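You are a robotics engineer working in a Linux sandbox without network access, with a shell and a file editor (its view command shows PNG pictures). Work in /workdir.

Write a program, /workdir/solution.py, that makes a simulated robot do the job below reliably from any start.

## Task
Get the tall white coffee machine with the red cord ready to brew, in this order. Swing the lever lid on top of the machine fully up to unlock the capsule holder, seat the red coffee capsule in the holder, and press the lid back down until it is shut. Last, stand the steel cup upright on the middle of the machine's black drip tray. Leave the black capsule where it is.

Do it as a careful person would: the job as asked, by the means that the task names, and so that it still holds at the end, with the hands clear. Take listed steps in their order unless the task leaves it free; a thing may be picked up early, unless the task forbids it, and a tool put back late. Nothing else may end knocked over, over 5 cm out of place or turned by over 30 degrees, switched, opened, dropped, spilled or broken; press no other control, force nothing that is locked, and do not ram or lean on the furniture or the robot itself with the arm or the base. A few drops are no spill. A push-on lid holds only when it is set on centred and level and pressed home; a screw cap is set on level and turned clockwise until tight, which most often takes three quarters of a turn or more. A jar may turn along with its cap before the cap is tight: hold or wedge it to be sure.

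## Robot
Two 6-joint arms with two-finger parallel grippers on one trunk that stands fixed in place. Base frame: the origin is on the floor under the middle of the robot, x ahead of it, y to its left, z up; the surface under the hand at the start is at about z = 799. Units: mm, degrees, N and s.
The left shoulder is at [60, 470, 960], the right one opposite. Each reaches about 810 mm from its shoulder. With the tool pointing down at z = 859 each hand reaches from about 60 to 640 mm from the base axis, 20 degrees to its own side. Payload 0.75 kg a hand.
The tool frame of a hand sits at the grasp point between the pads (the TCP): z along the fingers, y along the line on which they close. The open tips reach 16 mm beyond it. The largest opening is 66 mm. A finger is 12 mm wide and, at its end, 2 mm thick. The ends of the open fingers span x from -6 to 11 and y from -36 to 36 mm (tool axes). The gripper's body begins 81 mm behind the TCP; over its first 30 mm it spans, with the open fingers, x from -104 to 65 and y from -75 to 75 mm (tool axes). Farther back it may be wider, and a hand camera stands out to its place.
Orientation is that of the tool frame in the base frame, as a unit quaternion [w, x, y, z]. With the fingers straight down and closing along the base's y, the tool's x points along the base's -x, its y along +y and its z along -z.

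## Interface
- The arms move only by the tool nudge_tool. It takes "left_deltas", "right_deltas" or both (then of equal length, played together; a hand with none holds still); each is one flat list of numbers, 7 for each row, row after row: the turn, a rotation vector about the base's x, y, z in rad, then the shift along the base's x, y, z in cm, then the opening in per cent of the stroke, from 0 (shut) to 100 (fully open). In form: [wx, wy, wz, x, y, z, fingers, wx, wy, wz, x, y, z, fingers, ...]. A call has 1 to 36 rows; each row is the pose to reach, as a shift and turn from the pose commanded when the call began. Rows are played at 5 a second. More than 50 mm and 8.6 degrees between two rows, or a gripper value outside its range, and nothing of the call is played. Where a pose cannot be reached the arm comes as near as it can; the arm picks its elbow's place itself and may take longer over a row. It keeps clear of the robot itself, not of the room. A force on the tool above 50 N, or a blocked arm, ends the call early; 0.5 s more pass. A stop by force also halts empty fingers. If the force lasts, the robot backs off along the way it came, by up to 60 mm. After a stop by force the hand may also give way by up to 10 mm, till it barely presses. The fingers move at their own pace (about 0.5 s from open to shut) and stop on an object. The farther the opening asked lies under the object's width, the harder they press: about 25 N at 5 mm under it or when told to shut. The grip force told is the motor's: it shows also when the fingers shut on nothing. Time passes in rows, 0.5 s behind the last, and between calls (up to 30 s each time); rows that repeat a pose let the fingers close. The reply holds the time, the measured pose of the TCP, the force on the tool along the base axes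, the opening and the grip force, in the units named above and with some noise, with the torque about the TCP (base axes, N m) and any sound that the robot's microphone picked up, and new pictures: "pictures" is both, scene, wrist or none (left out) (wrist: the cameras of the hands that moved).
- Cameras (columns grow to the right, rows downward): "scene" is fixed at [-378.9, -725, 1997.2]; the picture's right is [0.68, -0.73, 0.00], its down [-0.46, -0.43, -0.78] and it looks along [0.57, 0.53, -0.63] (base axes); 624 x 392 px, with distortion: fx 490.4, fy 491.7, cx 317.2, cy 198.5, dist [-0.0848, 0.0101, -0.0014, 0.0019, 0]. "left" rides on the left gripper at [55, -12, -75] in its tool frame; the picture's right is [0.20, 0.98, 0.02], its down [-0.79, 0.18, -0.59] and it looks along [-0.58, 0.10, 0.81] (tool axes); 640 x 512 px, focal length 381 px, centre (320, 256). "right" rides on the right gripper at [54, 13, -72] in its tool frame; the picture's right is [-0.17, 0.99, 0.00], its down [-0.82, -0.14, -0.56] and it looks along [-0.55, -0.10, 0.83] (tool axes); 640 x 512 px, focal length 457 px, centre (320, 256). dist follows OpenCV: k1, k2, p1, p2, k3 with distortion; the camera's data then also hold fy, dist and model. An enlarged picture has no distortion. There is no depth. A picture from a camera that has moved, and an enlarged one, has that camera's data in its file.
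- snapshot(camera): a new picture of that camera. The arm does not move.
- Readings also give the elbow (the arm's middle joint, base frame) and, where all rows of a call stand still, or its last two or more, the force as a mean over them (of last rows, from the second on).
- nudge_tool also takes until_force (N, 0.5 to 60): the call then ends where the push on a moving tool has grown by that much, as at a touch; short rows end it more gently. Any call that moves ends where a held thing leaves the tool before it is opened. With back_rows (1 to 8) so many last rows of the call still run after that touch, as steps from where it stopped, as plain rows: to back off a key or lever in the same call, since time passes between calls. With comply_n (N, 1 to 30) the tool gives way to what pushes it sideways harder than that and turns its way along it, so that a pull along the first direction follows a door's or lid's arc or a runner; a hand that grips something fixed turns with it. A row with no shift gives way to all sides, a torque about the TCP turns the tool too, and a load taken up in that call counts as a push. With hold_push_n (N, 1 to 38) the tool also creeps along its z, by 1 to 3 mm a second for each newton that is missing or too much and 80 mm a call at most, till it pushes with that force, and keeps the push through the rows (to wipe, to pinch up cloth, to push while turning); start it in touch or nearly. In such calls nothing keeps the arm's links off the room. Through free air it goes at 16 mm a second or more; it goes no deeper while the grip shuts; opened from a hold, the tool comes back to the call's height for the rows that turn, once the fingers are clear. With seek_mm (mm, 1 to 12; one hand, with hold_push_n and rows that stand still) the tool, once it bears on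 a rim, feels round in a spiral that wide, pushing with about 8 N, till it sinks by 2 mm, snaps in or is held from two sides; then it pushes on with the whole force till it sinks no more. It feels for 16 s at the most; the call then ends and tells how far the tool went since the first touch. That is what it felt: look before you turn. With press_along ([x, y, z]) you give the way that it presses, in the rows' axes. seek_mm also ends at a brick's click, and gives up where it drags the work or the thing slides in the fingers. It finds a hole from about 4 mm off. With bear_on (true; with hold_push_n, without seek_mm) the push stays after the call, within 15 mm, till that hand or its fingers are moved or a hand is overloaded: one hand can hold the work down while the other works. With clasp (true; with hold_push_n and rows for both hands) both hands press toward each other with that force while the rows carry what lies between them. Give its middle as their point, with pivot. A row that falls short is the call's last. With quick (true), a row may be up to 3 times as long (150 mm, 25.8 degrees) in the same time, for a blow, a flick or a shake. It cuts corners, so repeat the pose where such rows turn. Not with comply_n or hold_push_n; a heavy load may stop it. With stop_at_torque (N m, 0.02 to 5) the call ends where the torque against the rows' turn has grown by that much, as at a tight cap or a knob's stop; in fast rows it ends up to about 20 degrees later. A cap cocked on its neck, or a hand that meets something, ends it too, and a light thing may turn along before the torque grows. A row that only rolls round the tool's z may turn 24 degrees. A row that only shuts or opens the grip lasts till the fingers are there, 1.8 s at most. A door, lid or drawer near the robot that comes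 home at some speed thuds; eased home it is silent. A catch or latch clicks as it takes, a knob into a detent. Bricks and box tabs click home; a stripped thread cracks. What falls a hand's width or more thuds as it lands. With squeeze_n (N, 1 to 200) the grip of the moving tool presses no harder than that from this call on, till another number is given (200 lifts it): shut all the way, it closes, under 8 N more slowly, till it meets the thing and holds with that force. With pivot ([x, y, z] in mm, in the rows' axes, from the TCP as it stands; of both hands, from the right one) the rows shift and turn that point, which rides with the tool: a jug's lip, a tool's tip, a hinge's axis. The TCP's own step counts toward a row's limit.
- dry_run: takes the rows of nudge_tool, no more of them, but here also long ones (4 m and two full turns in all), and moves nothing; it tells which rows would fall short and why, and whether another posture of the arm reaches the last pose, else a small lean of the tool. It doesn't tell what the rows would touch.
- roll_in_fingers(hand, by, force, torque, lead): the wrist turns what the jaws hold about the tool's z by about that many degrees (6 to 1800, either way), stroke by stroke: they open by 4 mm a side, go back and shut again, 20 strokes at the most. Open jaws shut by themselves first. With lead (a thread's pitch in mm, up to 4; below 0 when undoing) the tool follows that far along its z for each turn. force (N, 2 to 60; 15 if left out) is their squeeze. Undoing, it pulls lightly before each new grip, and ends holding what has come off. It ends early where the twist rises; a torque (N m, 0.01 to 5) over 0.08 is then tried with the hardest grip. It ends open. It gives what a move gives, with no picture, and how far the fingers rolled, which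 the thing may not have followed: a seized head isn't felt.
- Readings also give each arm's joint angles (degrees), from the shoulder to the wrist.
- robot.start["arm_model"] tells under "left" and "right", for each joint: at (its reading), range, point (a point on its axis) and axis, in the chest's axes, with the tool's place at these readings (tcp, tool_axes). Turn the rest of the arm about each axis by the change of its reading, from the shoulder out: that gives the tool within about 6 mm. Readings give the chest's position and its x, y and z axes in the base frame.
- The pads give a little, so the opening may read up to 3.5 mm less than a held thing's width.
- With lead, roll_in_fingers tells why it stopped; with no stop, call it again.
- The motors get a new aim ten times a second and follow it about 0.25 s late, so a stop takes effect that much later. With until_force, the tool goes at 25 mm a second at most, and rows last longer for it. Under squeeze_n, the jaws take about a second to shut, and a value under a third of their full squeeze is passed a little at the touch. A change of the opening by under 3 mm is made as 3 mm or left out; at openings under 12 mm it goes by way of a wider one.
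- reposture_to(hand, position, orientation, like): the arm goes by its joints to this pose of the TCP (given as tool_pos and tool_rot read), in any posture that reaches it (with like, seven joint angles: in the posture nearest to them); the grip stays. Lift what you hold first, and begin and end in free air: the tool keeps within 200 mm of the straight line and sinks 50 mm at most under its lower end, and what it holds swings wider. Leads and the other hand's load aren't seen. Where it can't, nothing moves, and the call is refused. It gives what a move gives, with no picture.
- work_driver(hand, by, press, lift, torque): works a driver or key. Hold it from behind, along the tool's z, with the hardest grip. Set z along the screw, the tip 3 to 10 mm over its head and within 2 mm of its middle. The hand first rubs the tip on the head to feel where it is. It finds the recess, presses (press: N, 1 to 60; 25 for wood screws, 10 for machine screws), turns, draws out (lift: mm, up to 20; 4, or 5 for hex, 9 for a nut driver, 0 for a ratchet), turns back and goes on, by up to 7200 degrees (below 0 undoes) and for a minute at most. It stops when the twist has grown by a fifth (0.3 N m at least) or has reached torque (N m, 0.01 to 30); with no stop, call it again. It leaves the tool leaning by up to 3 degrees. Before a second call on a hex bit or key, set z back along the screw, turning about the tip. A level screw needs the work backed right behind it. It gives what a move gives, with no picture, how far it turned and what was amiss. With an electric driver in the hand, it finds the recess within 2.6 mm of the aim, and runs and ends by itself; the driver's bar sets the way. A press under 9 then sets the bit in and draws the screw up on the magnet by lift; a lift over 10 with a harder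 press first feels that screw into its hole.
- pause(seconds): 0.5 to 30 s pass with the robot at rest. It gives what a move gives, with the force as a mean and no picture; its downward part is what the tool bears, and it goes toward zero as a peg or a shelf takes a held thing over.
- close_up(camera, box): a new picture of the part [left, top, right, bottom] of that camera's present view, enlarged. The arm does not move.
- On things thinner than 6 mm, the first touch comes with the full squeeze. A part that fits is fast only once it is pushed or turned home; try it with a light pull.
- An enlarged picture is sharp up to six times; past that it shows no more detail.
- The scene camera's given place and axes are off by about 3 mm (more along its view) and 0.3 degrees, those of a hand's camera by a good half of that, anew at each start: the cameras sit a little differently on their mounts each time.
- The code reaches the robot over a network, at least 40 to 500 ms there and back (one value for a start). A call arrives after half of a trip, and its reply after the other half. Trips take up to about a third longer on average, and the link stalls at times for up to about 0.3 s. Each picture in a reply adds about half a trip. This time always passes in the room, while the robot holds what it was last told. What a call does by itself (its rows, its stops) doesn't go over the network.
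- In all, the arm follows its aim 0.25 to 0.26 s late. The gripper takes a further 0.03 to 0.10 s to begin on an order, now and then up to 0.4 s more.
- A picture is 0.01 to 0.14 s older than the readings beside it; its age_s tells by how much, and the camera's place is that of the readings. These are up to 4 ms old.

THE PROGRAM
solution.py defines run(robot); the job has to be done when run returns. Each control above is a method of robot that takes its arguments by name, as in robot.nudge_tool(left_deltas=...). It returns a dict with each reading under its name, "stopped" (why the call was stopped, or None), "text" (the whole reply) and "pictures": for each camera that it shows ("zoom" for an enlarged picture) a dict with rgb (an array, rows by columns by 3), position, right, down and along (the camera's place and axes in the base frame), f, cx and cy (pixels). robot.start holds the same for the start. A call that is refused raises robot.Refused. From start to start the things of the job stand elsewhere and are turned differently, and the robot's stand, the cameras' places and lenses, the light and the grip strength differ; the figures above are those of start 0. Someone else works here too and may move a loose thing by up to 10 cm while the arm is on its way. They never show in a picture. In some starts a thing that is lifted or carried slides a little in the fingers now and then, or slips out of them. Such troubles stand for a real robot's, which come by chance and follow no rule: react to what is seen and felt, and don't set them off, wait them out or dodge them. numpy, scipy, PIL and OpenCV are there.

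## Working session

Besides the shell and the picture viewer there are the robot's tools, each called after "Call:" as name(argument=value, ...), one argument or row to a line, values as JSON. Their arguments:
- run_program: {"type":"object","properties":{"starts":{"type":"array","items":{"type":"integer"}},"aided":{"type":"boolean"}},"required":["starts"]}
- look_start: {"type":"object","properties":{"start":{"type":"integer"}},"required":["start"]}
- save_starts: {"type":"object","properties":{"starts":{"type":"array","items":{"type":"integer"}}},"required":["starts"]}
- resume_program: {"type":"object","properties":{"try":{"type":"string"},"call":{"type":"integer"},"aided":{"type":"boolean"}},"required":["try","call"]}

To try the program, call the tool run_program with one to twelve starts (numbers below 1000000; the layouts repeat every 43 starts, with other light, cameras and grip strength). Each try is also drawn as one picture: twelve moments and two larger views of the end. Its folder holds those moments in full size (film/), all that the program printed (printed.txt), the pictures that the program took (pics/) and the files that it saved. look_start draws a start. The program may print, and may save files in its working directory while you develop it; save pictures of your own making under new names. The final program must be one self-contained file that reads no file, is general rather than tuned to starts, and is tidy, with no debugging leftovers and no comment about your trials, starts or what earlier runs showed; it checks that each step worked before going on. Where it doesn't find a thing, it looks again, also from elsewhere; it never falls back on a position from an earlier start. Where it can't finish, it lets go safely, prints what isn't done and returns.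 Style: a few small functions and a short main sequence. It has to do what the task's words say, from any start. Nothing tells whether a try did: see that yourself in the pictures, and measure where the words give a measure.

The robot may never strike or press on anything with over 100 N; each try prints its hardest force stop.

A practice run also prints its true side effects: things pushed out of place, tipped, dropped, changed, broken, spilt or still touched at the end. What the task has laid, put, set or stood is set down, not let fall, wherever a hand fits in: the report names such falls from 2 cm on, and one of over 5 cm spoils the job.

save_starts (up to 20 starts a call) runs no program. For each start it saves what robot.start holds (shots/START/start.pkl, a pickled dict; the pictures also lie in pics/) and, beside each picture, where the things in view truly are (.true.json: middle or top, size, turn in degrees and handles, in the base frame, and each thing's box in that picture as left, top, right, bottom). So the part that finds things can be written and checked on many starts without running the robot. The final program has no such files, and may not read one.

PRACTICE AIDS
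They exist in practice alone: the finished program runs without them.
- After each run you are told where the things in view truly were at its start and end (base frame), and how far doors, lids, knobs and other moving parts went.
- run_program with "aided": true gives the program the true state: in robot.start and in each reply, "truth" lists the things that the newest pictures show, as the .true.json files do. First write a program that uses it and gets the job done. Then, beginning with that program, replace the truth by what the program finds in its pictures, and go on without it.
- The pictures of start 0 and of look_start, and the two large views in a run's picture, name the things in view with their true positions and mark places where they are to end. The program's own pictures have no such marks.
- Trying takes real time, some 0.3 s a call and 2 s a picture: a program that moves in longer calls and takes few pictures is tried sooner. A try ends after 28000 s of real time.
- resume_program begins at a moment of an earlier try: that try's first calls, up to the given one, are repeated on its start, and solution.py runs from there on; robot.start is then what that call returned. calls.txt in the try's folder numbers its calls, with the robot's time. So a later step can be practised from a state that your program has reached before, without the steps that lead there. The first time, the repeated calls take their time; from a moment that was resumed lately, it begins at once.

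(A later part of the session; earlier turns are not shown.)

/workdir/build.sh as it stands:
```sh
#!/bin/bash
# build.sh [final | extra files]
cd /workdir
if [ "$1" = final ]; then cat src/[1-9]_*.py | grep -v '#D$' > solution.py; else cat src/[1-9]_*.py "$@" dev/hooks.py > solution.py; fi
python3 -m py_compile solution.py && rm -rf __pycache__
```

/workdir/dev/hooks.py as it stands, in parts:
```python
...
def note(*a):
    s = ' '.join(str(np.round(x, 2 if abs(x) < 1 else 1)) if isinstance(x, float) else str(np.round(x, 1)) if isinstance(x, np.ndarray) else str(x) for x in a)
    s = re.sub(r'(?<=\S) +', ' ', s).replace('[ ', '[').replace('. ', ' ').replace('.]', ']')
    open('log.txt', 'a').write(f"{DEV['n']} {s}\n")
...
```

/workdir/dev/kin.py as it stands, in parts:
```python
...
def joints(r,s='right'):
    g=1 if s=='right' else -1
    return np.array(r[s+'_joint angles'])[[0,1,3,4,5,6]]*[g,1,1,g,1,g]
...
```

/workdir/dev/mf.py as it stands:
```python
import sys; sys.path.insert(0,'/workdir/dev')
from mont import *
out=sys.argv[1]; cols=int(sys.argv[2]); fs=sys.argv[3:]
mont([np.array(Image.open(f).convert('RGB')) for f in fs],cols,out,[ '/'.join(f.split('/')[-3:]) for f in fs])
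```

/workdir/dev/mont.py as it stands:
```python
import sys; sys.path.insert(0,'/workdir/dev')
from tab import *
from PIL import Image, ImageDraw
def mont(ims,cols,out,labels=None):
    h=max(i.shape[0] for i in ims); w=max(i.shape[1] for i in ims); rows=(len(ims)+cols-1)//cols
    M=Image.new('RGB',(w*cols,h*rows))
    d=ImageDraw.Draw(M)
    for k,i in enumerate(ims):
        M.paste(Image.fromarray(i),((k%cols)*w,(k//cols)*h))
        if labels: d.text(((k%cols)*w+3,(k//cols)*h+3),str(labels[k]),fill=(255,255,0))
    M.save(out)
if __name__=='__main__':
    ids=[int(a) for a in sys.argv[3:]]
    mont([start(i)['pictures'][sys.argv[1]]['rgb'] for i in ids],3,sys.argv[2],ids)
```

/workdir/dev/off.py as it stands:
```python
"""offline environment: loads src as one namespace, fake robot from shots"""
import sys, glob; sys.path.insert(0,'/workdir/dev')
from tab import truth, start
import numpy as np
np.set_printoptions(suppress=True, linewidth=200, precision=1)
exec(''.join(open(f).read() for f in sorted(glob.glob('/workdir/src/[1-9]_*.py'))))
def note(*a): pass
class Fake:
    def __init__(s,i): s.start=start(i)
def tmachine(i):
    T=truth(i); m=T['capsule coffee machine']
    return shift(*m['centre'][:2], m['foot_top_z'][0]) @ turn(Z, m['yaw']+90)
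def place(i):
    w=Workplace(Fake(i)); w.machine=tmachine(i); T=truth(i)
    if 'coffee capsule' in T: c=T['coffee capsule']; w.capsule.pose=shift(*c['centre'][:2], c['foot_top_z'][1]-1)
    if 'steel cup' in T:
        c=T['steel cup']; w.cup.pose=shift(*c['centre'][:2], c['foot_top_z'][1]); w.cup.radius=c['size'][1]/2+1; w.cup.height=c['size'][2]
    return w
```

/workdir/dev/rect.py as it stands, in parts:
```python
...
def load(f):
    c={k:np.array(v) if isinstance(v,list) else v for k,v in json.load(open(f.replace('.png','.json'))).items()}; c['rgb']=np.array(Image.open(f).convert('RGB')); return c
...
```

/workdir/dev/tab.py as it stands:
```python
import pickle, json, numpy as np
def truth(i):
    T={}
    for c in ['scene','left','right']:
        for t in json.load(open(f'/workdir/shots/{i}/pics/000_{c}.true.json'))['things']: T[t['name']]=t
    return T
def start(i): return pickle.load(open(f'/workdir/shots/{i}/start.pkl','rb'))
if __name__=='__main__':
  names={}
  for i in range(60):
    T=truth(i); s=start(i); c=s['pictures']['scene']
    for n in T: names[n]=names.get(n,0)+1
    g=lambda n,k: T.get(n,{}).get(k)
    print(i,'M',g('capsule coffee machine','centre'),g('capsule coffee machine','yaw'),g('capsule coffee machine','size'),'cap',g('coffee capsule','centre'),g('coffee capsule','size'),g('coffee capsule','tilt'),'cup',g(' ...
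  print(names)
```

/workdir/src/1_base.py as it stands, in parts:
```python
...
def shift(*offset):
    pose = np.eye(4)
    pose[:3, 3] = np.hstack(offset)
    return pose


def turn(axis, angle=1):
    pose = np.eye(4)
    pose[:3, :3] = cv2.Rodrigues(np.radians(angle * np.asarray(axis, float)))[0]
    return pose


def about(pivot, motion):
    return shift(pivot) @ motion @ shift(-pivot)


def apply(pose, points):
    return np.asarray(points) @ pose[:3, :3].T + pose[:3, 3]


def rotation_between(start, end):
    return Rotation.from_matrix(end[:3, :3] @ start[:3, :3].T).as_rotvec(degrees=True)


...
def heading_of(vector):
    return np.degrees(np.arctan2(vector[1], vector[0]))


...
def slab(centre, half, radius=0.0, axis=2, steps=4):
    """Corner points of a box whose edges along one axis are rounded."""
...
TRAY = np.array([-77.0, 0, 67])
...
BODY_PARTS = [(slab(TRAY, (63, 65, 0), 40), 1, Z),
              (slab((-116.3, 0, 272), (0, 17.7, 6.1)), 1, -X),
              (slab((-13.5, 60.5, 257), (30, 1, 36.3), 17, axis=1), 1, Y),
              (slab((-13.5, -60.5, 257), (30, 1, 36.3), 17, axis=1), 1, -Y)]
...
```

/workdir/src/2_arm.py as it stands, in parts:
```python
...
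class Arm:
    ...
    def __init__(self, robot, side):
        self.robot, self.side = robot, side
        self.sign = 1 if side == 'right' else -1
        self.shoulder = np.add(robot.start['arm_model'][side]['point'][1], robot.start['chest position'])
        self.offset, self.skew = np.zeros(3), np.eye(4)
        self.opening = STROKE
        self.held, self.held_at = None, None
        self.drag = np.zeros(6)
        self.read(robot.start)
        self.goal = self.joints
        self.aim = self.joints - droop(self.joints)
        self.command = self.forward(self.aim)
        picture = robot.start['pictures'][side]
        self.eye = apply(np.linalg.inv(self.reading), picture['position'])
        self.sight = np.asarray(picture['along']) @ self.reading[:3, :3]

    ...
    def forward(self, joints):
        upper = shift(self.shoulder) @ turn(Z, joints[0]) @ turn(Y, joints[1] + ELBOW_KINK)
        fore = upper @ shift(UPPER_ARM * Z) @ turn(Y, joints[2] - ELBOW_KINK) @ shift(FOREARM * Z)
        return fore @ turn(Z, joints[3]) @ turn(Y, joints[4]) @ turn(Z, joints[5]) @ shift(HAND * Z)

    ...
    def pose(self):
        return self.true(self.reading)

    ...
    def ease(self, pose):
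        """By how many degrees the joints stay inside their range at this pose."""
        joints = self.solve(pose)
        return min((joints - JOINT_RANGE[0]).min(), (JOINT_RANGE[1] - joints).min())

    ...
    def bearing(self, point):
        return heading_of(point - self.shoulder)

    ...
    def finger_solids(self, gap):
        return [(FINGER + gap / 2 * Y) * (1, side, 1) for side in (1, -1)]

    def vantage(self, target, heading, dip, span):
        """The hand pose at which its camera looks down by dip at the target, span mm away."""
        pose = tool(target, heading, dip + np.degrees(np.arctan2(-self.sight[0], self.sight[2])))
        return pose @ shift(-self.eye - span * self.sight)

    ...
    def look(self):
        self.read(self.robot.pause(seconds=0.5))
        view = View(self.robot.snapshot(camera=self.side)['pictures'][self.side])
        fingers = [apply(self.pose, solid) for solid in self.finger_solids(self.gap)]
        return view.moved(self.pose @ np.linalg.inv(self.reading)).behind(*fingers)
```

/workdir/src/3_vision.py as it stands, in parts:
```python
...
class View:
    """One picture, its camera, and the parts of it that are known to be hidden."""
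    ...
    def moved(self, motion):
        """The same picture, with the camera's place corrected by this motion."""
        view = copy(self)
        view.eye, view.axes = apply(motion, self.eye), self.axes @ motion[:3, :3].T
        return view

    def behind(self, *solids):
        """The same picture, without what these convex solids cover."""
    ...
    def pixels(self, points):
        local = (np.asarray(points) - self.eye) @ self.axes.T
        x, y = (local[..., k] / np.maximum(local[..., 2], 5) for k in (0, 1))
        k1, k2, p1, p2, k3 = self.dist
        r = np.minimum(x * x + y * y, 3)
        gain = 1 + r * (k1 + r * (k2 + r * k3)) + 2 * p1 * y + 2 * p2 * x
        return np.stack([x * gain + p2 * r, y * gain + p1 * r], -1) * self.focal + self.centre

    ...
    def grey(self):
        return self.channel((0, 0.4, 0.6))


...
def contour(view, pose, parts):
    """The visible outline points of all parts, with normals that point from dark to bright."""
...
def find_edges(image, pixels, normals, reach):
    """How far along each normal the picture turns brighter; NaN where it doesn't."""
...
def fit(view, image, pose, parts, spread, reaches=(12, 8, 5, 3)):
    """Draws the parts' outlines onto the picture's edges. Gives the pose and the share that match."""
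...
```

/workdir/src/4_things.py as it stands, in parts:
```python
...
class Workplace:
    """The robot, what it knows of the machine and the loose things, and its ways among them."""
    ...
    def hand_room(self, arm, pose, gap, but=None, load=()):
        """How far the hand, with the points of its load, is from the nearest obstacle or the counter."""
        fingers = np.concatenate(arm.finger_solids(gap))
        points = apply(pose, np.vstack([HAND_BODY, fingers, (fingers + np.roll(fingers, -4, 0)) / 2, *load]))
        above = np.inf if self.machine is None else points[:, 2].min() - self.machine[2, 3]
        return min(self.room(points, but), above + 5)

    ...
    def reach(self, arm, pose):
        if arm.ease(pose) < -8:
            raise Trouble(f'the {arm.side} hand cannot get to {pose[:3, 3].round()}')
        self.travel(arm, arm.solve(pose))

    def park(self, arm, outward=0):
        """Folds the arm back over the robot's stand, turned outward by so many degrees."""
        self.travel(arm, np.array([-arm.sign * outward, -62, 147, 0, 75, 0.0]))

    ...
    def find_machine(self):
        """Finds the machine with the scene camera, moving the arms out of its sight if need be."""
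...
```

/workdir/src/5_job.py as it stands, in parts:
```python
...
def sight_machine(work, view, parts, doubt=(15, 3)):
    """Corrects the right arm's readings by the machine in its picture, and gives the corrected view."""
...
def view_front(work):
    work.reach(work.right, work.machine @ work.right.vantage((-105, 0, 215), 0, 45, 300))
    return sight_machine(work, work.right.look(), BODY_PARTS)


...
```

```bash
cd /workdir && python3 dev/mf.py dev/m1.png 2 $(ls runs/013_start3/ov* | tail -2) $(ls runs/013_start10/ov* | tail -2); sed -n '/lid angle/,$p' runs/013_start10/log.txt | grep ' mv '
```

```text
17   mv r 18 [242.4 -767.6 1143 ] e [-1.4 1.4 -1.1] q [-88 -27 134 93 60 -111] F [-1 -12 2] 66.1
18   mv r 7 [274.7 -786.4 1139.9] e [0.4 -0.8 0 ] q [-80 -22 131 96 52 -113] F [-4 10 -4] 66.1
22   mv r 9 [310.5 -804 1132.7] e [1.3 0.5 -2.3] q [-71 -18 132 106 46 -123] F [-3 0 5] 0.0
23   mv r 33 [446.8 -901.3 1289.2] e [-3.8 1.4 8.6] q [-53 4 80 58 22 -62] F [-15 17 -5] 0.0
24   mv r 9 [394.1 -866.4 1295 ] e [0.1 -4 -2.1] q [-57 -8 91 61 26 -65] F [10 -13 6] 0.0
25   mv r 9 [291.3 -780.2 1198.4] e [-1.3 3.6 4.3] q [-59 -21 99 16 61 -29] F [7 -10 7] 0.0
```

View /workdir/dev/m1.png

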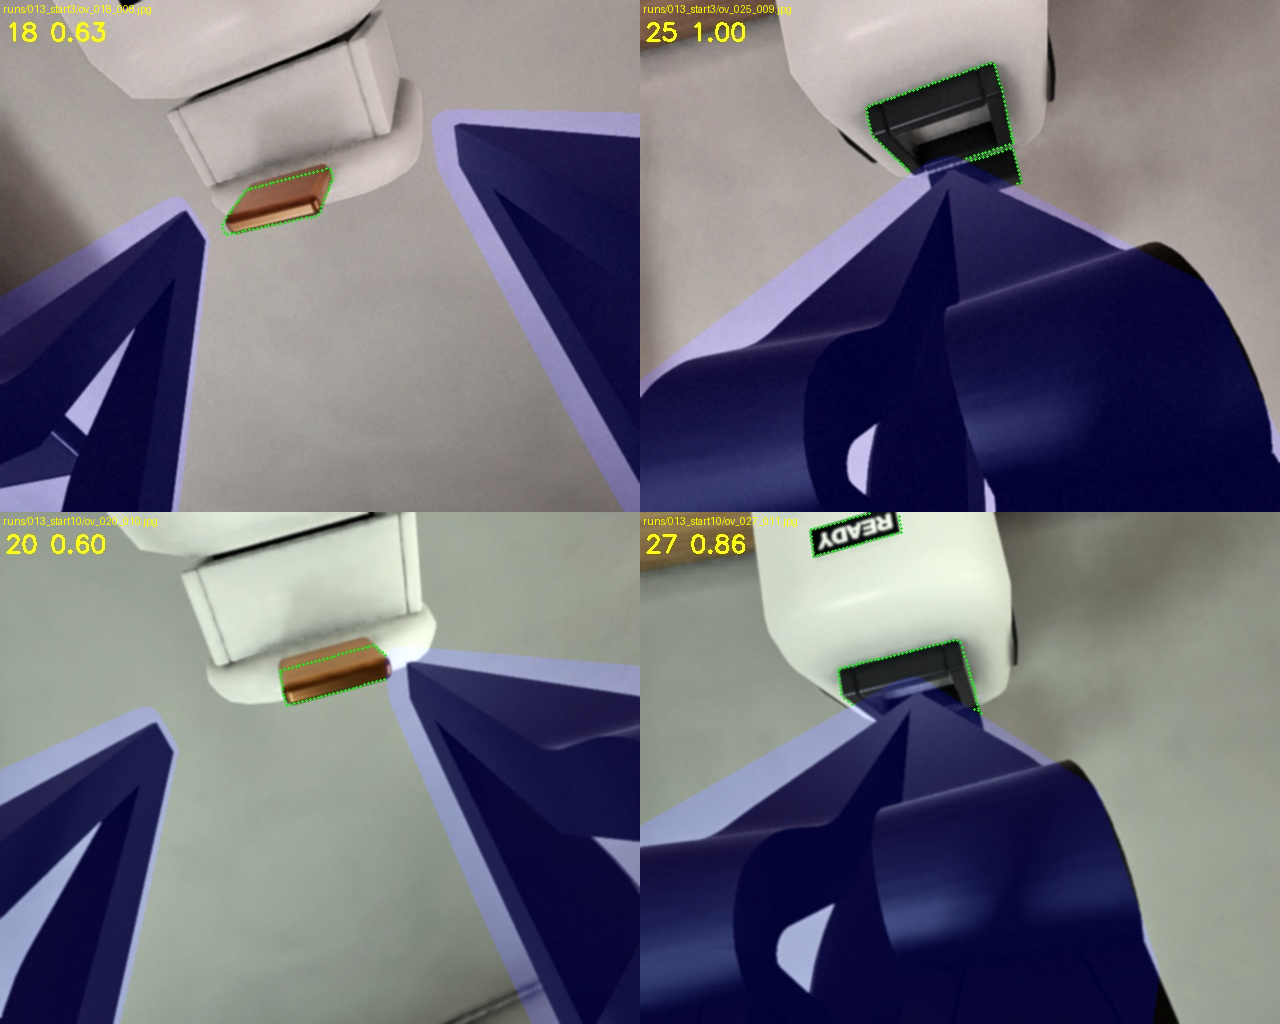

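```bash
cd /workdir && cat > dev/e8.py <<'EOF'


def run(robot):
    w = Workplace(robot); a = w.right; data = []
    w.park(w.left); w.find_machine(); view_front(w)
    b = a.bearing(apply(w.machine, TRAY)) - heading_of(w.machine[:, 0])
    for target, h, dip, span in [((-105,0,215),0,45,300), ((-105,0,215),b+35,45,300), ((-105,0,215),b-35,45,300), ((-95,0,165),0,30,260), ((-95,0,165),b-25,25,270),
             ((-95,0,165),b-25,12,250), ((-95,0,165),b-30,3,240), ((-95,0,165),b-45,10,260), ((-95,0,165),b-45,25,260), ((-95,0,165),b,28,260),
             ((-95,0,165),b+25,25,270), ((-95,0,165),b+25,12,250), ((-95,0,165),b+30,3,240), ((-95,0,165),b+45,10,260), ((-105,0,215),0,45,300)]:
        try:
            p = w.machine @ a.vantage(target, h, dip, span)
            if a.ease(p) < 0 or w.hand_room(a, p, 66) < 25: note('skip'); continue
            w.reach(a, p); sight_machine(w, a.look(), BODY_PARTS, (30, 6))
            data.append((a.joints.copy(), a.reading.copy(), a.pose.copy()))
        except Trouble as e: note(e)
    pickle.dump((data, w.machine, a.shoulder), open('cal.pkl', 'wb'))
EOF
./build.sh dev/e8.py
```

```text
(no output)
```

Call:
run_program(
  starts=[3,10,29,0],
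  aided=true,
)

```text
start 3: the program ran to its end; ended at 71 s after 53 calls; force stops 0; side effects: none; picture: runs/014_start3/film.png
truly, at the start (base frame, mm): capsule lid middle [627.0, -384.0, 1143.0], turned to -0.0 degrees (shut 0.0, open 100.0); coffee capsule middle [497.0, 152.0, 813.0], turned 71.0 degrees; capsule holder top [623.0, -385.0, 1104.0], turned -88.0 degrees; steel cup middle [576.0, 285.0, 839.0], turned -118.0 degrees; coffee machine drip tray top [596.0, -386.0, 866.0], turned -88.0 degrees; long coffee key middle [556.0, -405.0, 1042.0], slid to -0.0 (shut 0.0, open 2.0); espresso key middle [555.0, -369.0, 1042.0], slid to -0.0 (shut 0.0, open 2.0); capsule coffee machine middle [673.0, -383.0, 961.0], turned -88.0 degrees
truly, at the end (base frame, mm): capsule lid middle [627.0, -384.0, 1143.0], turned to -0.0 degrees (shut 0.0, open 100.0); coffee capsule middle [497.0, 152.0, 813.0], turned 71.0 degrees; capsule holder top [623.0, -385.0, 1104.0], turned -88.0 degrees; steel cup middle [576.0, 285.0, 839.0], turned -118.0 degrees; coffee machine drip tray top [596.0, -386.0, 866.0], turned -88.0 degrees; espresso key middle [555.0, -369.0, 1042.0], slid to -0.0 (shut 0.0, open 2.0); long coffee key middle [556.0, -405.0, 1042.0], slid to -0.0 (shut 0.0, open 2.0); capsule coffee machine middle [673.0, -383.0, 961.0], turned -88.0 degrees; long spoon middle [476.0, 736.0, 801.0], turned 174.0 degrees; coffee machine tank middle [773.0, -379.0, 939.0], turned -88.0 degrees
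truly, parts that move: capsule lid turns from 0 (shut) to 100 (open) degrees: -0 at the start, -0 to -0 on the way, -0 at the end; long coffee key slides from 0 (shut) to 2 (open) mm: -0 at the start, -0 to -0 on the way, -0 at the end; espresso key slides from 0 (shut) to 2 (open) mm: -0 at the start, -0 to -0 on the way, -0 at the end

start 10: the program ran to its end; ended at 64 s after 52 calls; force stops 0; side effects: none; picture: runs/014_start10/film.png
truly, at the start (base frame, mm): capsule lid middle [381.0, -844.0, 1151.0], turned to -0.0 degrees (shut 0.0, open 100.0); coffee capsule middle [647.0, -431.0, 820.0], turned 148.0 degrees; capsule holder top [377.0, -842.0, 1112.0], turned -126.0 degrees; steel cup middle [719.0, -208.0, 848.0], turned -154.0 degrees; coffee machine drip tray top [355.0, -826.0, 874.0], turned -126.0 degrees; long coffee key middle [311.0, -817.0, 1050.0], slid to -0.0 (shut 0.0, open 2.0); espresso key middle [332.0, -788.0, 1050.0], slid to -0.0 (shut 0.0, open 2.0); capsule coffee machine middle [418.0, -871.0, 969.0], turned -126.0 degrees
truly, at the end (base frame, mm): capsule lid middle [381.0, -844.0, 1151.0], turned to -0.0 degrees (shut 0.0, open 100.0); coffee capsule middle [647.0, -431.0, 820.0], turned 148.0 degrees; capsule holder top [377.0, -842.0, 1112.0], turned -126.0 degrees; steel cup middle [719.0, -208.0, 848.0], turned -154.0 degrees; coffee machine drip tray top [355.0, -826.0, 874.0], turned -126.0 degrees; espresso key middle [332.0, -788.0, 1050.0], slid to -0.0 (shut 0.0, open 2.0); long coffee key middle [311.0, -817.0, 1050.0], slid to -0.0 (shut 0.0, open 2.0); capsule coffee machine middle [418.0, -871.0, 969.0], turned -126.0 degrees; coffee machine tank middle [499.0, -929.0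, 947.0], turned -126.0 degrees
truly, parts that move: capsule lid turns from 0 (shut) to 100 (open) degrees: -0 at the start, -0 to -0 on the way, -0 at the end; long coffee key slides from 0 (shut) to 2 (open) mm: -0 at the start, -0 to -0 on the way, -0 at the end; espresso key slides from 0 (shut) to 2 (open) mm: -0 at the start, -0 to -0 on the way, -0 at the end

start 29: the program ran to its end; ended at 68 s after 53 calls; force stops 0; side effects: none; picture: runs/014_start29/film.png
truly, at the start (base frame, mm): capsule lid middle [610.0, -377.0, 1153.0], turned to -0.0 degrees (shut 0.0, open 100.0); coffee capsule middle [443.0, 254.0, 822.0], turned 157.0 degrees; capsule holder top [605.0, -377.0, 1114.0], turned -87.0 degrees; steel cup middle [502.0, 355.0, 846.0], turned 42.0 degrees; coffee machine drip tray top [578.0, -379.0, 876.0], turned -87.0 degrees; long coffee key middle [539.0, -399.0, 1052.0], slid to -0.0 (shut 0.0, open 2.0); espresso key middle [537.0, -363.0, 1052.0], slid to -0.0 (shut 0.0, open 2.0); capsule coffee machine middle [655.0, -375.0, 971.0], turned -87.0 degrees; long spoon middle [443.0, 741.0, 811.0], turned 175.0 degrees
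truly, at the end (base frame, mm): capsule lid middle [610.0, -377.0, 1153.0], turned to -0.0 degrees (shut 0.0, open 100.0); coffee capsule middle [443.0, 254.0, 822.0], turned 157.0 degrees; capsule holder top [605.0, -377.0, 1114.0], turned -87.0 degrees; steel cup middle [502.0, 355.0, 846.0], turned 42.0 degrees; coffee machine drip tray top [578.0, -379.0, 876.0], turned -87.0 degrees; espresso key middle [537.0, -363.0, 1052.0], slid to -0.0 (shut 0.0, open 2.0); long coffee key middle [539.0, -399.0, 1052.0], slid to -0.0 (shut 0.0, open 2.0); capsule coffee machine middle [655.0, -375.0, 971.0], turned -87.0 degrees; long spoon middle [443.0, 741.0, 811.0], turned 175.0 degrees; coffee machine tank middle [755.0, -370.0, 949.0], turned -87.0 degrees
truly, parts that move: capsule lid turns from 0 (shut) to 100 (open) degrees: -0 at the start, -0 to -0 on the way, -0 at the end; long coffee key slides from 0 (shut) to 2 (open) mm: -0 at the start, -0 to -0 on the way, -0 at the end; espresso key slides from 0 (shut) to 2 (open) mm: -0 at the start, -0 to -0 on the way, -0 at the end

start 0: the program ran to its end; ended at 63 s after 53 calls; force stops 0; side effects: none; picture: runs/014_start0/film.png
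truly, at the start (base frame, mm): capsule lid middle [554.0, -216.0, 1143.0], turned to -0.0 degrees (shut 0.0, open 100.0); coffee capsule middle [471.0, 359.0, 813.0], turned -3.0 degrees; steel cup middle [413.0, 546.0, 839.0], turned 108.0 degrees; coffee machine drip tray top [522.0, -217.0, 866.0], turned -88.0 degrees; long coffee key middle [482.0, -236.0, 1042.0], slid to -0.0 (shut 0.0, open 2.0); television power key middle [575.0, -612.0, 1064.0], slid to -0.0 (shut 0.0, open 2.0); espresso key middle [481.0, -200.0, 1042.0], slid to -0.0 (shut 0.0, open 2.0); capsule coffee machine middle [599.0, -215.0, 962.0], turned -88.0 degrees
truly, at the end (base frame, mm): capsule lid middle [554.0, -216.0, 1143.0], turned to -0.0 degrees (shut 0.0, open 100.0); coffee capsule middle [471.0, 359.0, 813.0], turned -3.0 degrees; capsule holder top [549.0, -216.0, 1104.0], turned -88.0 degrees; steel cup middle [413.0, 546.0, 839.0], turned 108.0 degrees; coffee machine drip tray top [522.0, -217.0, 866.0], turned -88.0 degrees; espresso key middle [481.0, -200.0, 1042.0], slid to -0.0 (shut 0.0, open 2.0); long coffee key middle [482.0, -236.0, 1042.0], slid to -0.0 (shut 0.0, open 2.0); capsule coffee machine middle [599.0, -215.0, 962.0], turned -88.0 degrees; coffee machine tank middle [699.0, -212.0, 939.0], turned -88.0 degrees
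truly, parts that move: capsule lid turns from 0 (shut) to 100 (open) degrees: -0 at the start, -0 to -0 on the way, -0 at the end; long coffee key slides from 0 (shut) to 2 (open) mm: -0 at the start, -0 to -0 on the way, -0 at the end; television power key slides from 0 (shut) to 2 (open) mm: -0 at the start, -0 to -0 on the way, -0 at the end; espresso key slides from 0 (shut) to 2 (open) mm: -0 at the start, -0 to -0 on the way, -0 at the end
```

```bash
cd /workdir/dev && cat > t4.py <<'EOF'
from off import *
import pickle
for s in (3,10,29,0):
    data,M,sh=pickle.load(open(f'../runs/014_start{s}/cal.pkl','rb')); a=place(s).right
    C=tmachine(s)@np.linalg.inv(M)
    def res(x):
        W=shift(x[6:9])@about(M[:3,3],turn(Z,x[9]))@C; out=[]
        for q,r,p in data:
            m=a.forward(q+x[:6]); t=W@p
            out.append(np.r_[(t-m)[:3,3],rotation_between(m,t)*3])
        return np.array(out)
    x=least_squares(lambda x:np.r_[res(x).ravel(),x[:6]/5,x[6:]/1],np.zeros(10)).x
    print(s,x,'rms',res(x).std(0))
    if s in (3,10):
      for (q,r,p),e in zip(data,res(x)):
        t=C@p; print('  ',q.round(),(t-r)[:3,3],rotation_between(r,t),'tool',r[:3,:3].T@(t-r)[:3,3],r[:3,:3].T@rotation_between(r,t),'res',e[:3],e[3:]/3)
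EOF
python3 t4.py
```

```text
3 [ 1.2  0.8 -0.3 -3.3 -0.9  1.5  4.6  0.7 -7.6  0.1] rms [1.5 1.1 1.2 1.3 0.9 0.6]
   [ 18.   2.  70.   1. 101.  15.] [ 3.2 -0.6  5.3] [-2.7 -1.2 -1.5] tool [-3.7 -0.6 -5. ] [ 2.9 -1.1  1.2] res [0.7 0.4 0.7] [-0.   0.2 -0.2]
   [ -4.   3.  69.   9. 105. -47.] [ 2.4 -2.   3.9] [-3.6 -0.1 -1.5] tool [-0.8 -2.9 -4. ] [2.8 2.4 1.3] res [1.  1.4 0.9] [-0.6  0.1 -0. ]
   [ 27.  15.  52.  -3. 108.  50.] [0.6 2.5 5.1] [-2.3 -1.9 -1.8] tool [-0.1  2.7 -5.1] [ 1.5 -2.7  1.6] res [-1.3  1.2  0.6] [-0.   0.  -0.3]
   [ 17.  -8. 105.  -2.  63.  15.] [ 3.6 -0.1  8.4] [-2.4 -0.5 -0. ] tool [-6.2  0.1 -6.7] [ 2.2 -0.4 -0.8] res [ 2.2 -0.   2.2] [ 0.1  0.9 -0.3]
   [ 33.  -4. 105. -21.  61.  56.] [ 1.9  4.  10.2] [-1.4 -1.4  0.6] tool [-5.2  4.6 -8.7] [ 0.5 -1.7 -1. ] res [0.  0.  1.3] [ 0.4  0.8 -0.2]
   [ 36.  -4. 117. -41.  48.  76.] [-1.7  9.8  9.8] [-1.  -1.5  1.5] tool [ -2.6   9.  -10.3] [-0.5 -1.7 -1.5] res [-2.4  1.3 -0.1] [ 0.2  0.6 -0.4]
   [ 43.  13.  98. -44.  68.  96.] [-1.6  8.2  8.8] [-1.2 -1.7  2. ] tool [ -1.1   5.6 -10.8] [-1.3 -2.1 -1.5] res [-2.8 -0.7 -1.3] [-0.1  0.9  0.2]
   [ 35.  13.  84. -24.  77.  77.] [0.2 4.8 7.6] [-1.9 -2.2  0.6] tool [-0.7  4.  -8. ] [-0.1 -2.9 -0.6] res [-1.6  0.6 -0.9] [-0.   0.4 -0.1]
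   [ 13. -11. 109.   1.  59.   5.] [ 2.5 -0.3  8. ] [-2.6 -0.3  0. ] tool [-5.2 -0.3 -6.6] [ 2.5  0.  -1. ] res [1.5 0.2 2.2] [-0.1  0.8 -0.3]
   [ -8. -12. 113.  24.  61. -51.] [-1.  -2.   4.3] [-3.6  1.1 -0. ] tool [-0.3 -0.8 -4.8] [ 2.2  3.  -1. ] res [1.  0.7 2.5] [-0.9  0.6 -0.2]
   [-13. -11. 127.  49.  44. -77.] [-6.4 -1.4 -0.3] [-3.1  1.2  1. ] tool [ 4.6  2.5 -3.9] [ 0.7  2.8 -1.9] res [-1.7 -1.9 -0.1] [-0.7  0.1  0.1]
   [ -18.   -4.  129.   69.   46. -103.] [-8.4  0.6 -3.8] [-2.9  2.   1.8] tool [ 6.9  5.6 -2.4] [-0.7  3.5 -1.8] res [-1.5 -2.6 -1.4] [-0.8  0.3  0.4]
   [ -25.    3.  111.   51.   65. -101.] [-6.3 -0.4 -2.7] [-3.6  2.6  0.8] tool [ 4.8  4.8 -1.1] [-0.5  4.4 -0.7] res [-0.4 -1.1  0.7] [-1.2  0.5  0. ]
   [18.  1. 70.  0. 99. 17.] [ 3.3 -1.2  5.3] [-2.6 -1.2 -1.5] tool [-4.2 -0.9 -4.8] [ 2.8 -1.2  1. ] res [ 0.8 -0.2  0.4] [-0.   0.2 -0.2]
10 [-1.5  1.2 -0.4  3.8  2.3  0.9 -4.4  4.5 -8.4  0.7] rms [1.7 1.9 5.4 4.1 1.7 1.9]
   [-59. -17.  89.  -0.  98. -24.] [10.4  4.2  2.1] [ 4.2 -1.6 -1.8] tool [-6.5  9.2 -1.7] [-4.   1.2  2.4] res [ 0.9  0.5 -1.7] [-0.4  0.1 -0. ]
   [-71. -10.  82.   5. 100. -58.] [11.3  2.5  2.9] [ 3.8 -2.1 -1.5] tool [-10.9   4.6  -1.8] [-3.9 -1.2  2.2] res [ 2.3 -0.3 -1.6] [-0.4  0.3  0.1]
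   [-29.  -8.  79. -12. 104.  50.] [ 5.1  3.9 -1.2] [ 4.6  0.2 -2.1] tool [3.3 5.6 0.3] [0.  4.7 1.8] res [-1.2  1.2 -2.6] [-0.2 -0.4  0.2]
   [-64. -26. 121.  12.  62. -34.] [10.7  2.2  3.5] [ 4.7 -1.9 -3. ] tool [-8.6  7.7 -0.2] [-3.2  1.2  4.8] res [ 1.7 -0.4 -1.1] [-0.   0.5 -0.2]
   [-21. -24. 124. -29.  65.  58.] [-2.4 -3.8 16.2] [ 8.9  1.5 -3.8] tool [-10.8  -4.7 -12. ] [0.4 9.2 3.5] res [-2.6 -5.8 18.4] [4.5 0.5 0.8]
   [-12. -22. 142. -61.  49.  96.] [-5.5 -7.4 -1.2] [ 4.1  1.2 -7.4] tool [-2.3 -7.6  4.7] [5.5 4.4 4.8] res [ 1.1 -0.7  0.8] [ 1.2  0.4 -0.9]
   [ -9. -16. 142. -70.  50. 109.] [ -7.8 -10.2   1.9] [ 4.4  1.3 -7.5] tool [ -5.7 -10.6   4.8] [6.  4.6 4.5] res [ 0.1 -1.3  3. ] [ 2.1  0.6 -0.8]
   [ -4.  -5. 122. -53.  66. 107.] [-8.9 -6.   2. ] [ 5.3  1.8 -5.3] tool [-5.3 -9.2  2.6] [5.  5.3 2.5] res [-2.6 -0.6  5.1] [2.5 0.3 0.8]
   [-15.  -8. 110. -34.  70.  84.] [-2.8 -0.2 -6.3] [ 4.4  0.9 -4.9] tool [ 3.3 -3.   5.2] [3.4 4.2 3.8] res [-1.1  0.9 -2.7] [ 0.3 -0.4  0.1]
   [-51. -30. 124.   2.  58.  -7.] [8.1 3.1 0.7] [ 5.1 -1.2 -3.3] tool [-3.6  7.8  0.9] [-2.4  2.8  5. ] res [ 0.8  0.1 -1.3] [ 0.   0.2 -0.2]
   [-79. -24. 122.  24.  64. -67.] [12.6  0.5  7.5] [ 3.9 -2.6 -2.8] tool [-14.    4.3  -1.3] [-2.7 -0.8  4.7] res [ 2.4 -0.4 -0.7] [ 0.   1.  -0.2]
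   [-87. -23. 135.  44.  54. -90.] [ 7.5 -1.8  7.1] [ 2.7 -4.1 -2.8] tool [-10.4   0.4  -0.6] [-1.1 -2.6  4.9] res [-2.1  0.8 -4.6] [-0.4  0.3 -0. ]
   [ -91.  -14.  137.   58.   55. -110.] [10.3 -2.9 16.8] [ 3.5 -2.6 -4.8] tool [-19.6  -0.9  -3.4] [ 0.8 -1.1  6.3] res [2.8 3.1 2.5] [ 1.2  2.  -1.5]
   [ -95.   -2.  119.   44.   72. -115.] [ 8.  -5.9 10.7] [ 2.7 -3.7 -2.2] tool [-12.7  -6.7  -2.7] [-0.4 -3.6  3.6] res [ 0.5 -2.1 -3.2] [0.1 0.7 0.8]
   [-56. -18.  90.  -2. 100. -23.] [10.9  4.7  1.8] [ 4.3 -1.3 -2.1] tool [-6.8  9.8 -1.9] [-4.1  1.5  2.4] res [ 1.5  0.5 -2.1] [-0.4  0.1 -0.1]
29 [-0.1  0.7 -0.   0.4 -1.5 -1.5  6.4  0.9 -9.6 -0. ] rms [1.8 1.5 1.8 1.  1.3 1. ]
0 [ 0.8  0.2  0.6 -1.6 -2.3  0.2  3.   1.4 -7.1 -0. ] rms [1.1 1.8 1.9 1.7 1.8 1.5]
```

```bash
cd /workdir && for s in 3 10 29 0; do grep sight runs/014_start$s/log.txt | awk '{printf "%s:%s ",$1,$3}'; echo; done; f=($(ls runs/014_start10/ov* | tail -15)); python3 dev/mf.py dev/m1.png 2 ${f[4]} ${f[6]} ${f[7]} ${f[9]}
```

```text
7:0.71 10:0.72 13:0.72 16:0.76 19:0.73 22:0.77 25:0.74 28:0.5 31:0.65 34:0.64 37:0.76 40:0.8 43:0.68 46:0.62 49:0.74 53:0.74 
7:0.74 10:0.74 13:0.74 16:0.82 19:0.74 22:0.65 25:0.74 28:0.78 31:0.65 34:0.73 37:0.72 40:0.77 43:0.73 46:0.69 49:0.71 52:0.77 
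7:0.76 10:0.78 13:0.73 16:0.81 19:0.83 22:0.84 25:0.76 28:0.53 31:0.62 34:0.67 37:0.81 40:0.83 43:0.7 46:0.66 49:0.75 53:0.77 
7:0.72 10:0.73 13:0.75 16:0.75 19:0.74 22:0.63 25:0.77 28:0.72 31:0.73 34:0.66 37:0.75 40:0.8 43:0.75 46:0.68 49:0.65 53:0.71 
```

View /workdir/dev/m1.png

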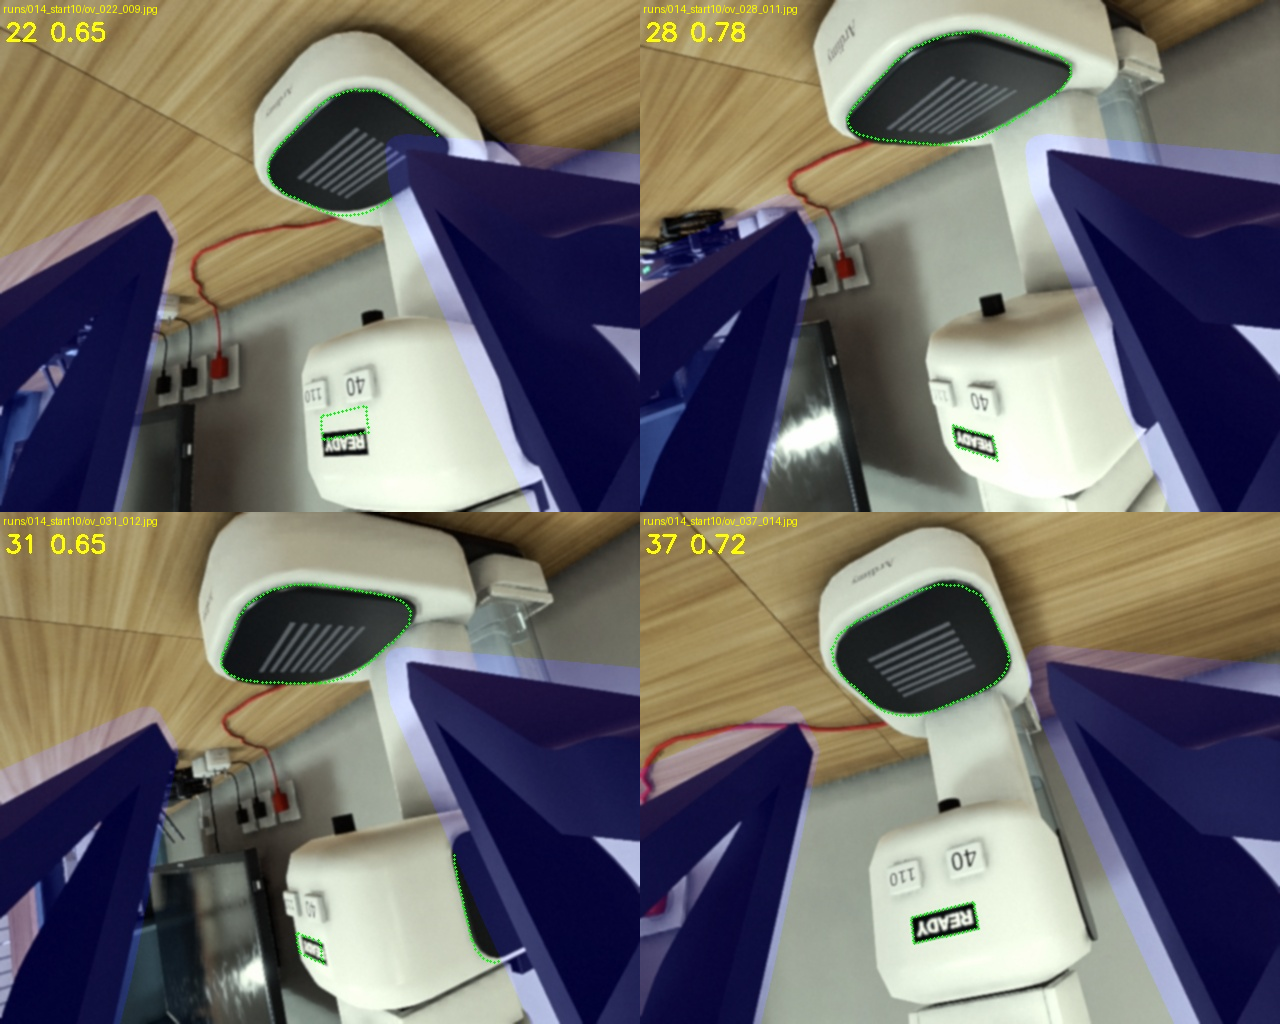

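```bash
cd /workdir/dev && cat > t5.py <<'EOF'
from off import *
import pickle, json
from PIL import Image
from mont import mont
def load(f):
    c={k:np.array(v) if isinstance(v,list) else v for k,v in json.load(open(f.replace('.png','.json'))).items()}; c['rgb']=np.array(Image.open(f).convert('RGB')); return c
def views():
    for s in (3,10,29,0):
        data,M,sh=pickle.load(open(f'../runs/014_start{s}/cal.pkl','rb')); a=place(s).right
        fs=sorted(glob.glob(f'../runs/014_start{s}/pics/*_right.png'))[2:]
        for q,r,p in data:
            c=min((load(f) for f in fs),key=lambda c:np.linalg.norm(c['position']-apply(r,a.eye)))
            yield s,q,View(c).moved(np.linalg.inv(M)@p@np.linalg.inv(r)).behind(*[apply(np.linalg.inv(M)@p,x) for x in a.finger_solids(66)])
if __name__=='__main__':
    V=list(views()); pickle.dump([(s,q,v.__dict__) for s,q,v in V],open('views.pkl','wb'))
    g=(np.arange(640)-319.5)/4; ims=[]
    for k in (0,1,2,3):
        v=V[k][2]; P=TRAY+g[None,:,None]*-Y-g[:,None,None]*X; px=v.pixels(P).astype('f4')
        im=(255*(cv2.remap(v.rgb,px[...,0],px[...,1],cv2.INTER_CUBIC).clip(0,255)/255)**.6).astype('u1')
        for x in range(-70,71,10):
            for y in range(-70,71,10): cv2.circle(im,(320+4*x,320+4*y),2 if x%50==0==y%50 else 1,(255,0,0),-1)
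        h=cv2.convexHull(((TRAY-BODY_PARTS[0][0])[:,1::-1]*4+320).astype('i4')); cv2.polylines(im,[h],True,(0,255,0),1); ims.append(im)
    mont(ims,2,'m1.png')
EOF
python3 t5.py
```

```text
(no output)
```

View /workdir/dev/m1.png

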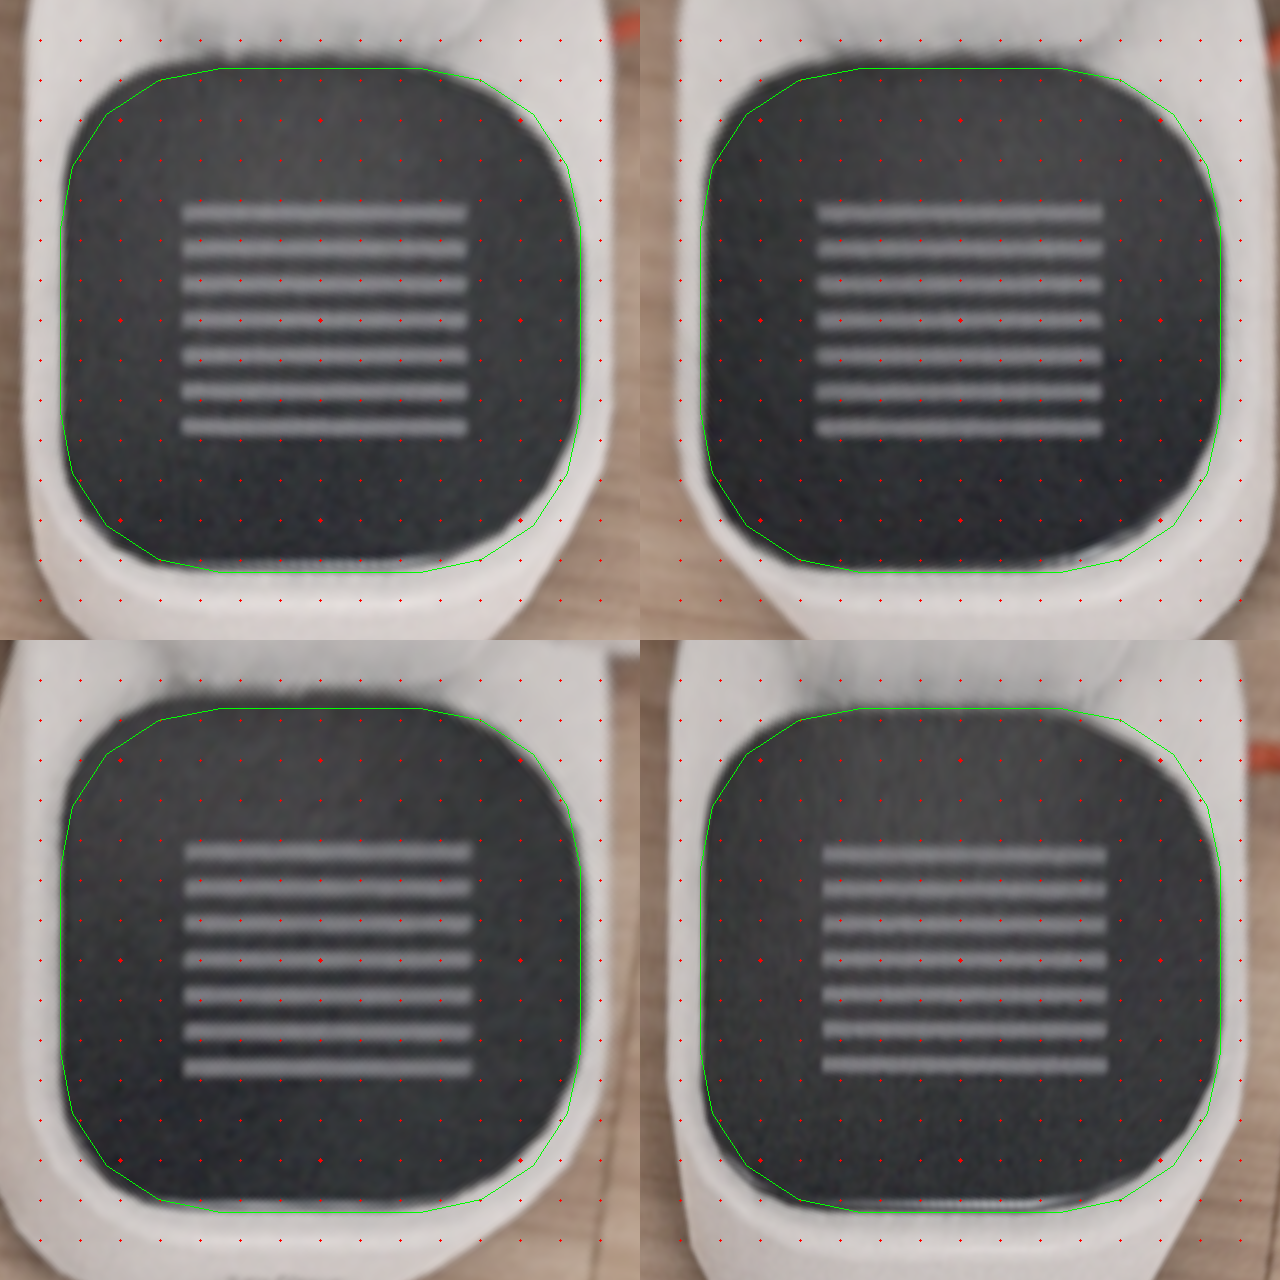

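```bash
cd /workdir/dev && cat > t6.py <<'EOF'
from off import *
import off, pickle
V=[]
for s,q,d in pickle.load(open('views.pkl','rb')):
    v=View.__new__(View); v.__dict__=d
    if abs(q[3])<45: V.append(v)
V=V[::2]
def model(p):
    hu,hv,rl,rr,cu,cv,th,sp,sl,sw,dw,dh,tu,tz,tw,tl,tt=p
    L=slab(TRAY+(cu,cv,-th),(hu,hv,th),rl); R=slab(TRAY+(cu,cv,-th),(hu,hv,th),rr)
    return [(np.r_[L[L[:,1]>0],R[R[:,1]<0]],1,Z),(slab((-116.3,0,272),(0,dw,dh)),1,-X),(slab((tu,0,tz),(tl,tw,tt),2,axis=1,steps=2),1,None)]+[(slab(TRAY+sp*k*X,(sw,sl,0)),-1,Z) for k in range(-3,4)]
p=np.array([63,65,35,47,0.5,0,.6,9,35,2,17.7,6.1,-110.5,346,17,13,2.3]); poses=[np.eye(4)]*len(V)
def support(v,pose,solid,n): return (v.pixels(apply(pose,solid))@n.T).max(0)
for it in range(5):
    parts=model(p); obs=[]; sh=[]
    for k,v in enumerate(V):
        use=[j for j in range(len(parts)) if j!=2 or v.eye[2]>380]
        poses[k],share=fit(v,v.grey(),poses[k],[parts[j] for j in use],(15,15,15,3,3,3),(4,3)); sh.append(share)
        if share<.6: continue
        for j in use:
            pts,n=contour(v,poses[k],[parts[j]])
            if len(pts)<3: continue
            o=find_edges(v.grey(),v.pixels(pts),n,3); f=np.isfinite(o)
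            if f.any(): obs.append((k,j,(v.pixels(pts)+o[:,None]*n)[f],n[f]*parts[j][1]))
    def res(x):
        parts=model(x[:17]); P=[shift(y[:3])@about(np.array([-90,0,170.]),turn(y[3:]))@q for y,q in zip(x[17:].reshape(-1,6),poses)]
        return np.concatenate([support(V[k],P[k],parts[j][0],n)-(e*n).sum(1) for k,j,e,n in obs]+[x[17:]*.1,(x[:17]-p)*.5])
    x=least_squares(res,np.r_[p,np.zeros(6*len(V))+.01],loss='cauchy',max_nfev=4,jac=lambda x:(lambda r:np.array([(res(x+.05*e)-r)/.05 for e in np.eye(len(x))]).T)(res(x))).x; p=x[:17]
    print(np.round(p,2).tolist(),np.round(np.quantile(sh,[0,.2,.5,1]),2).tolist(),res(x).std())
EOF
time python3 t6.py
```

```text
[62.66, 64.97, 31.2, 48.14, 1.03, -0.77, 1.33, 8.86, 35.62, 1.67, 17.55, 6.08, -109.18, 346.68, 16.13, 13.12, 3.38] [0.78, 0.92, 0.94, 0.97] 0.5535024785569541
[62.79, 65.14, 30.82, 48.26, 1.18, -0.8, 1.56, 8.87, 35.66, 1.74, 17.56, 6.13, -109.8, 346.99, 16.44, 12.76, 3.4] [0.87, 0.94, 0.96, 0.99] 0.46100007012730554
[62.92, 65.22, 30.83, 48.23, 1.17, -0.78, 1.58, 8.88, 35.64, 1.95, 17.6, 6.15, -109.78, 347.02, 16.64, 12.87, 3.27] [0.92, 0.95, 0.97, 1.0] 0.4539630519600145
[62.92, 65.22, 30.83, 48.23, 1.17, -0.78, 1.58, 8.88, 35.64, 1.95, 17.6, 6.15, -109.78, 347.02, 16.64, 12.87, 3.27] [0.92, 0.95, 0.97, 0.99] 0.4529246355666844
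[62.92, 65.22, 30.83, 48.23, 1.17, -0.78, 1.58, 8.88, 35.64, 1.95, 17.6, 6.15, -109.78, 347.02, 16.64, 12.87, 3.27] [0.92, 0.95, 0.97, 0.99] 0.45263308389345835
real	0m16.051s
user	0m17.880s
sys	0m0.216s
```

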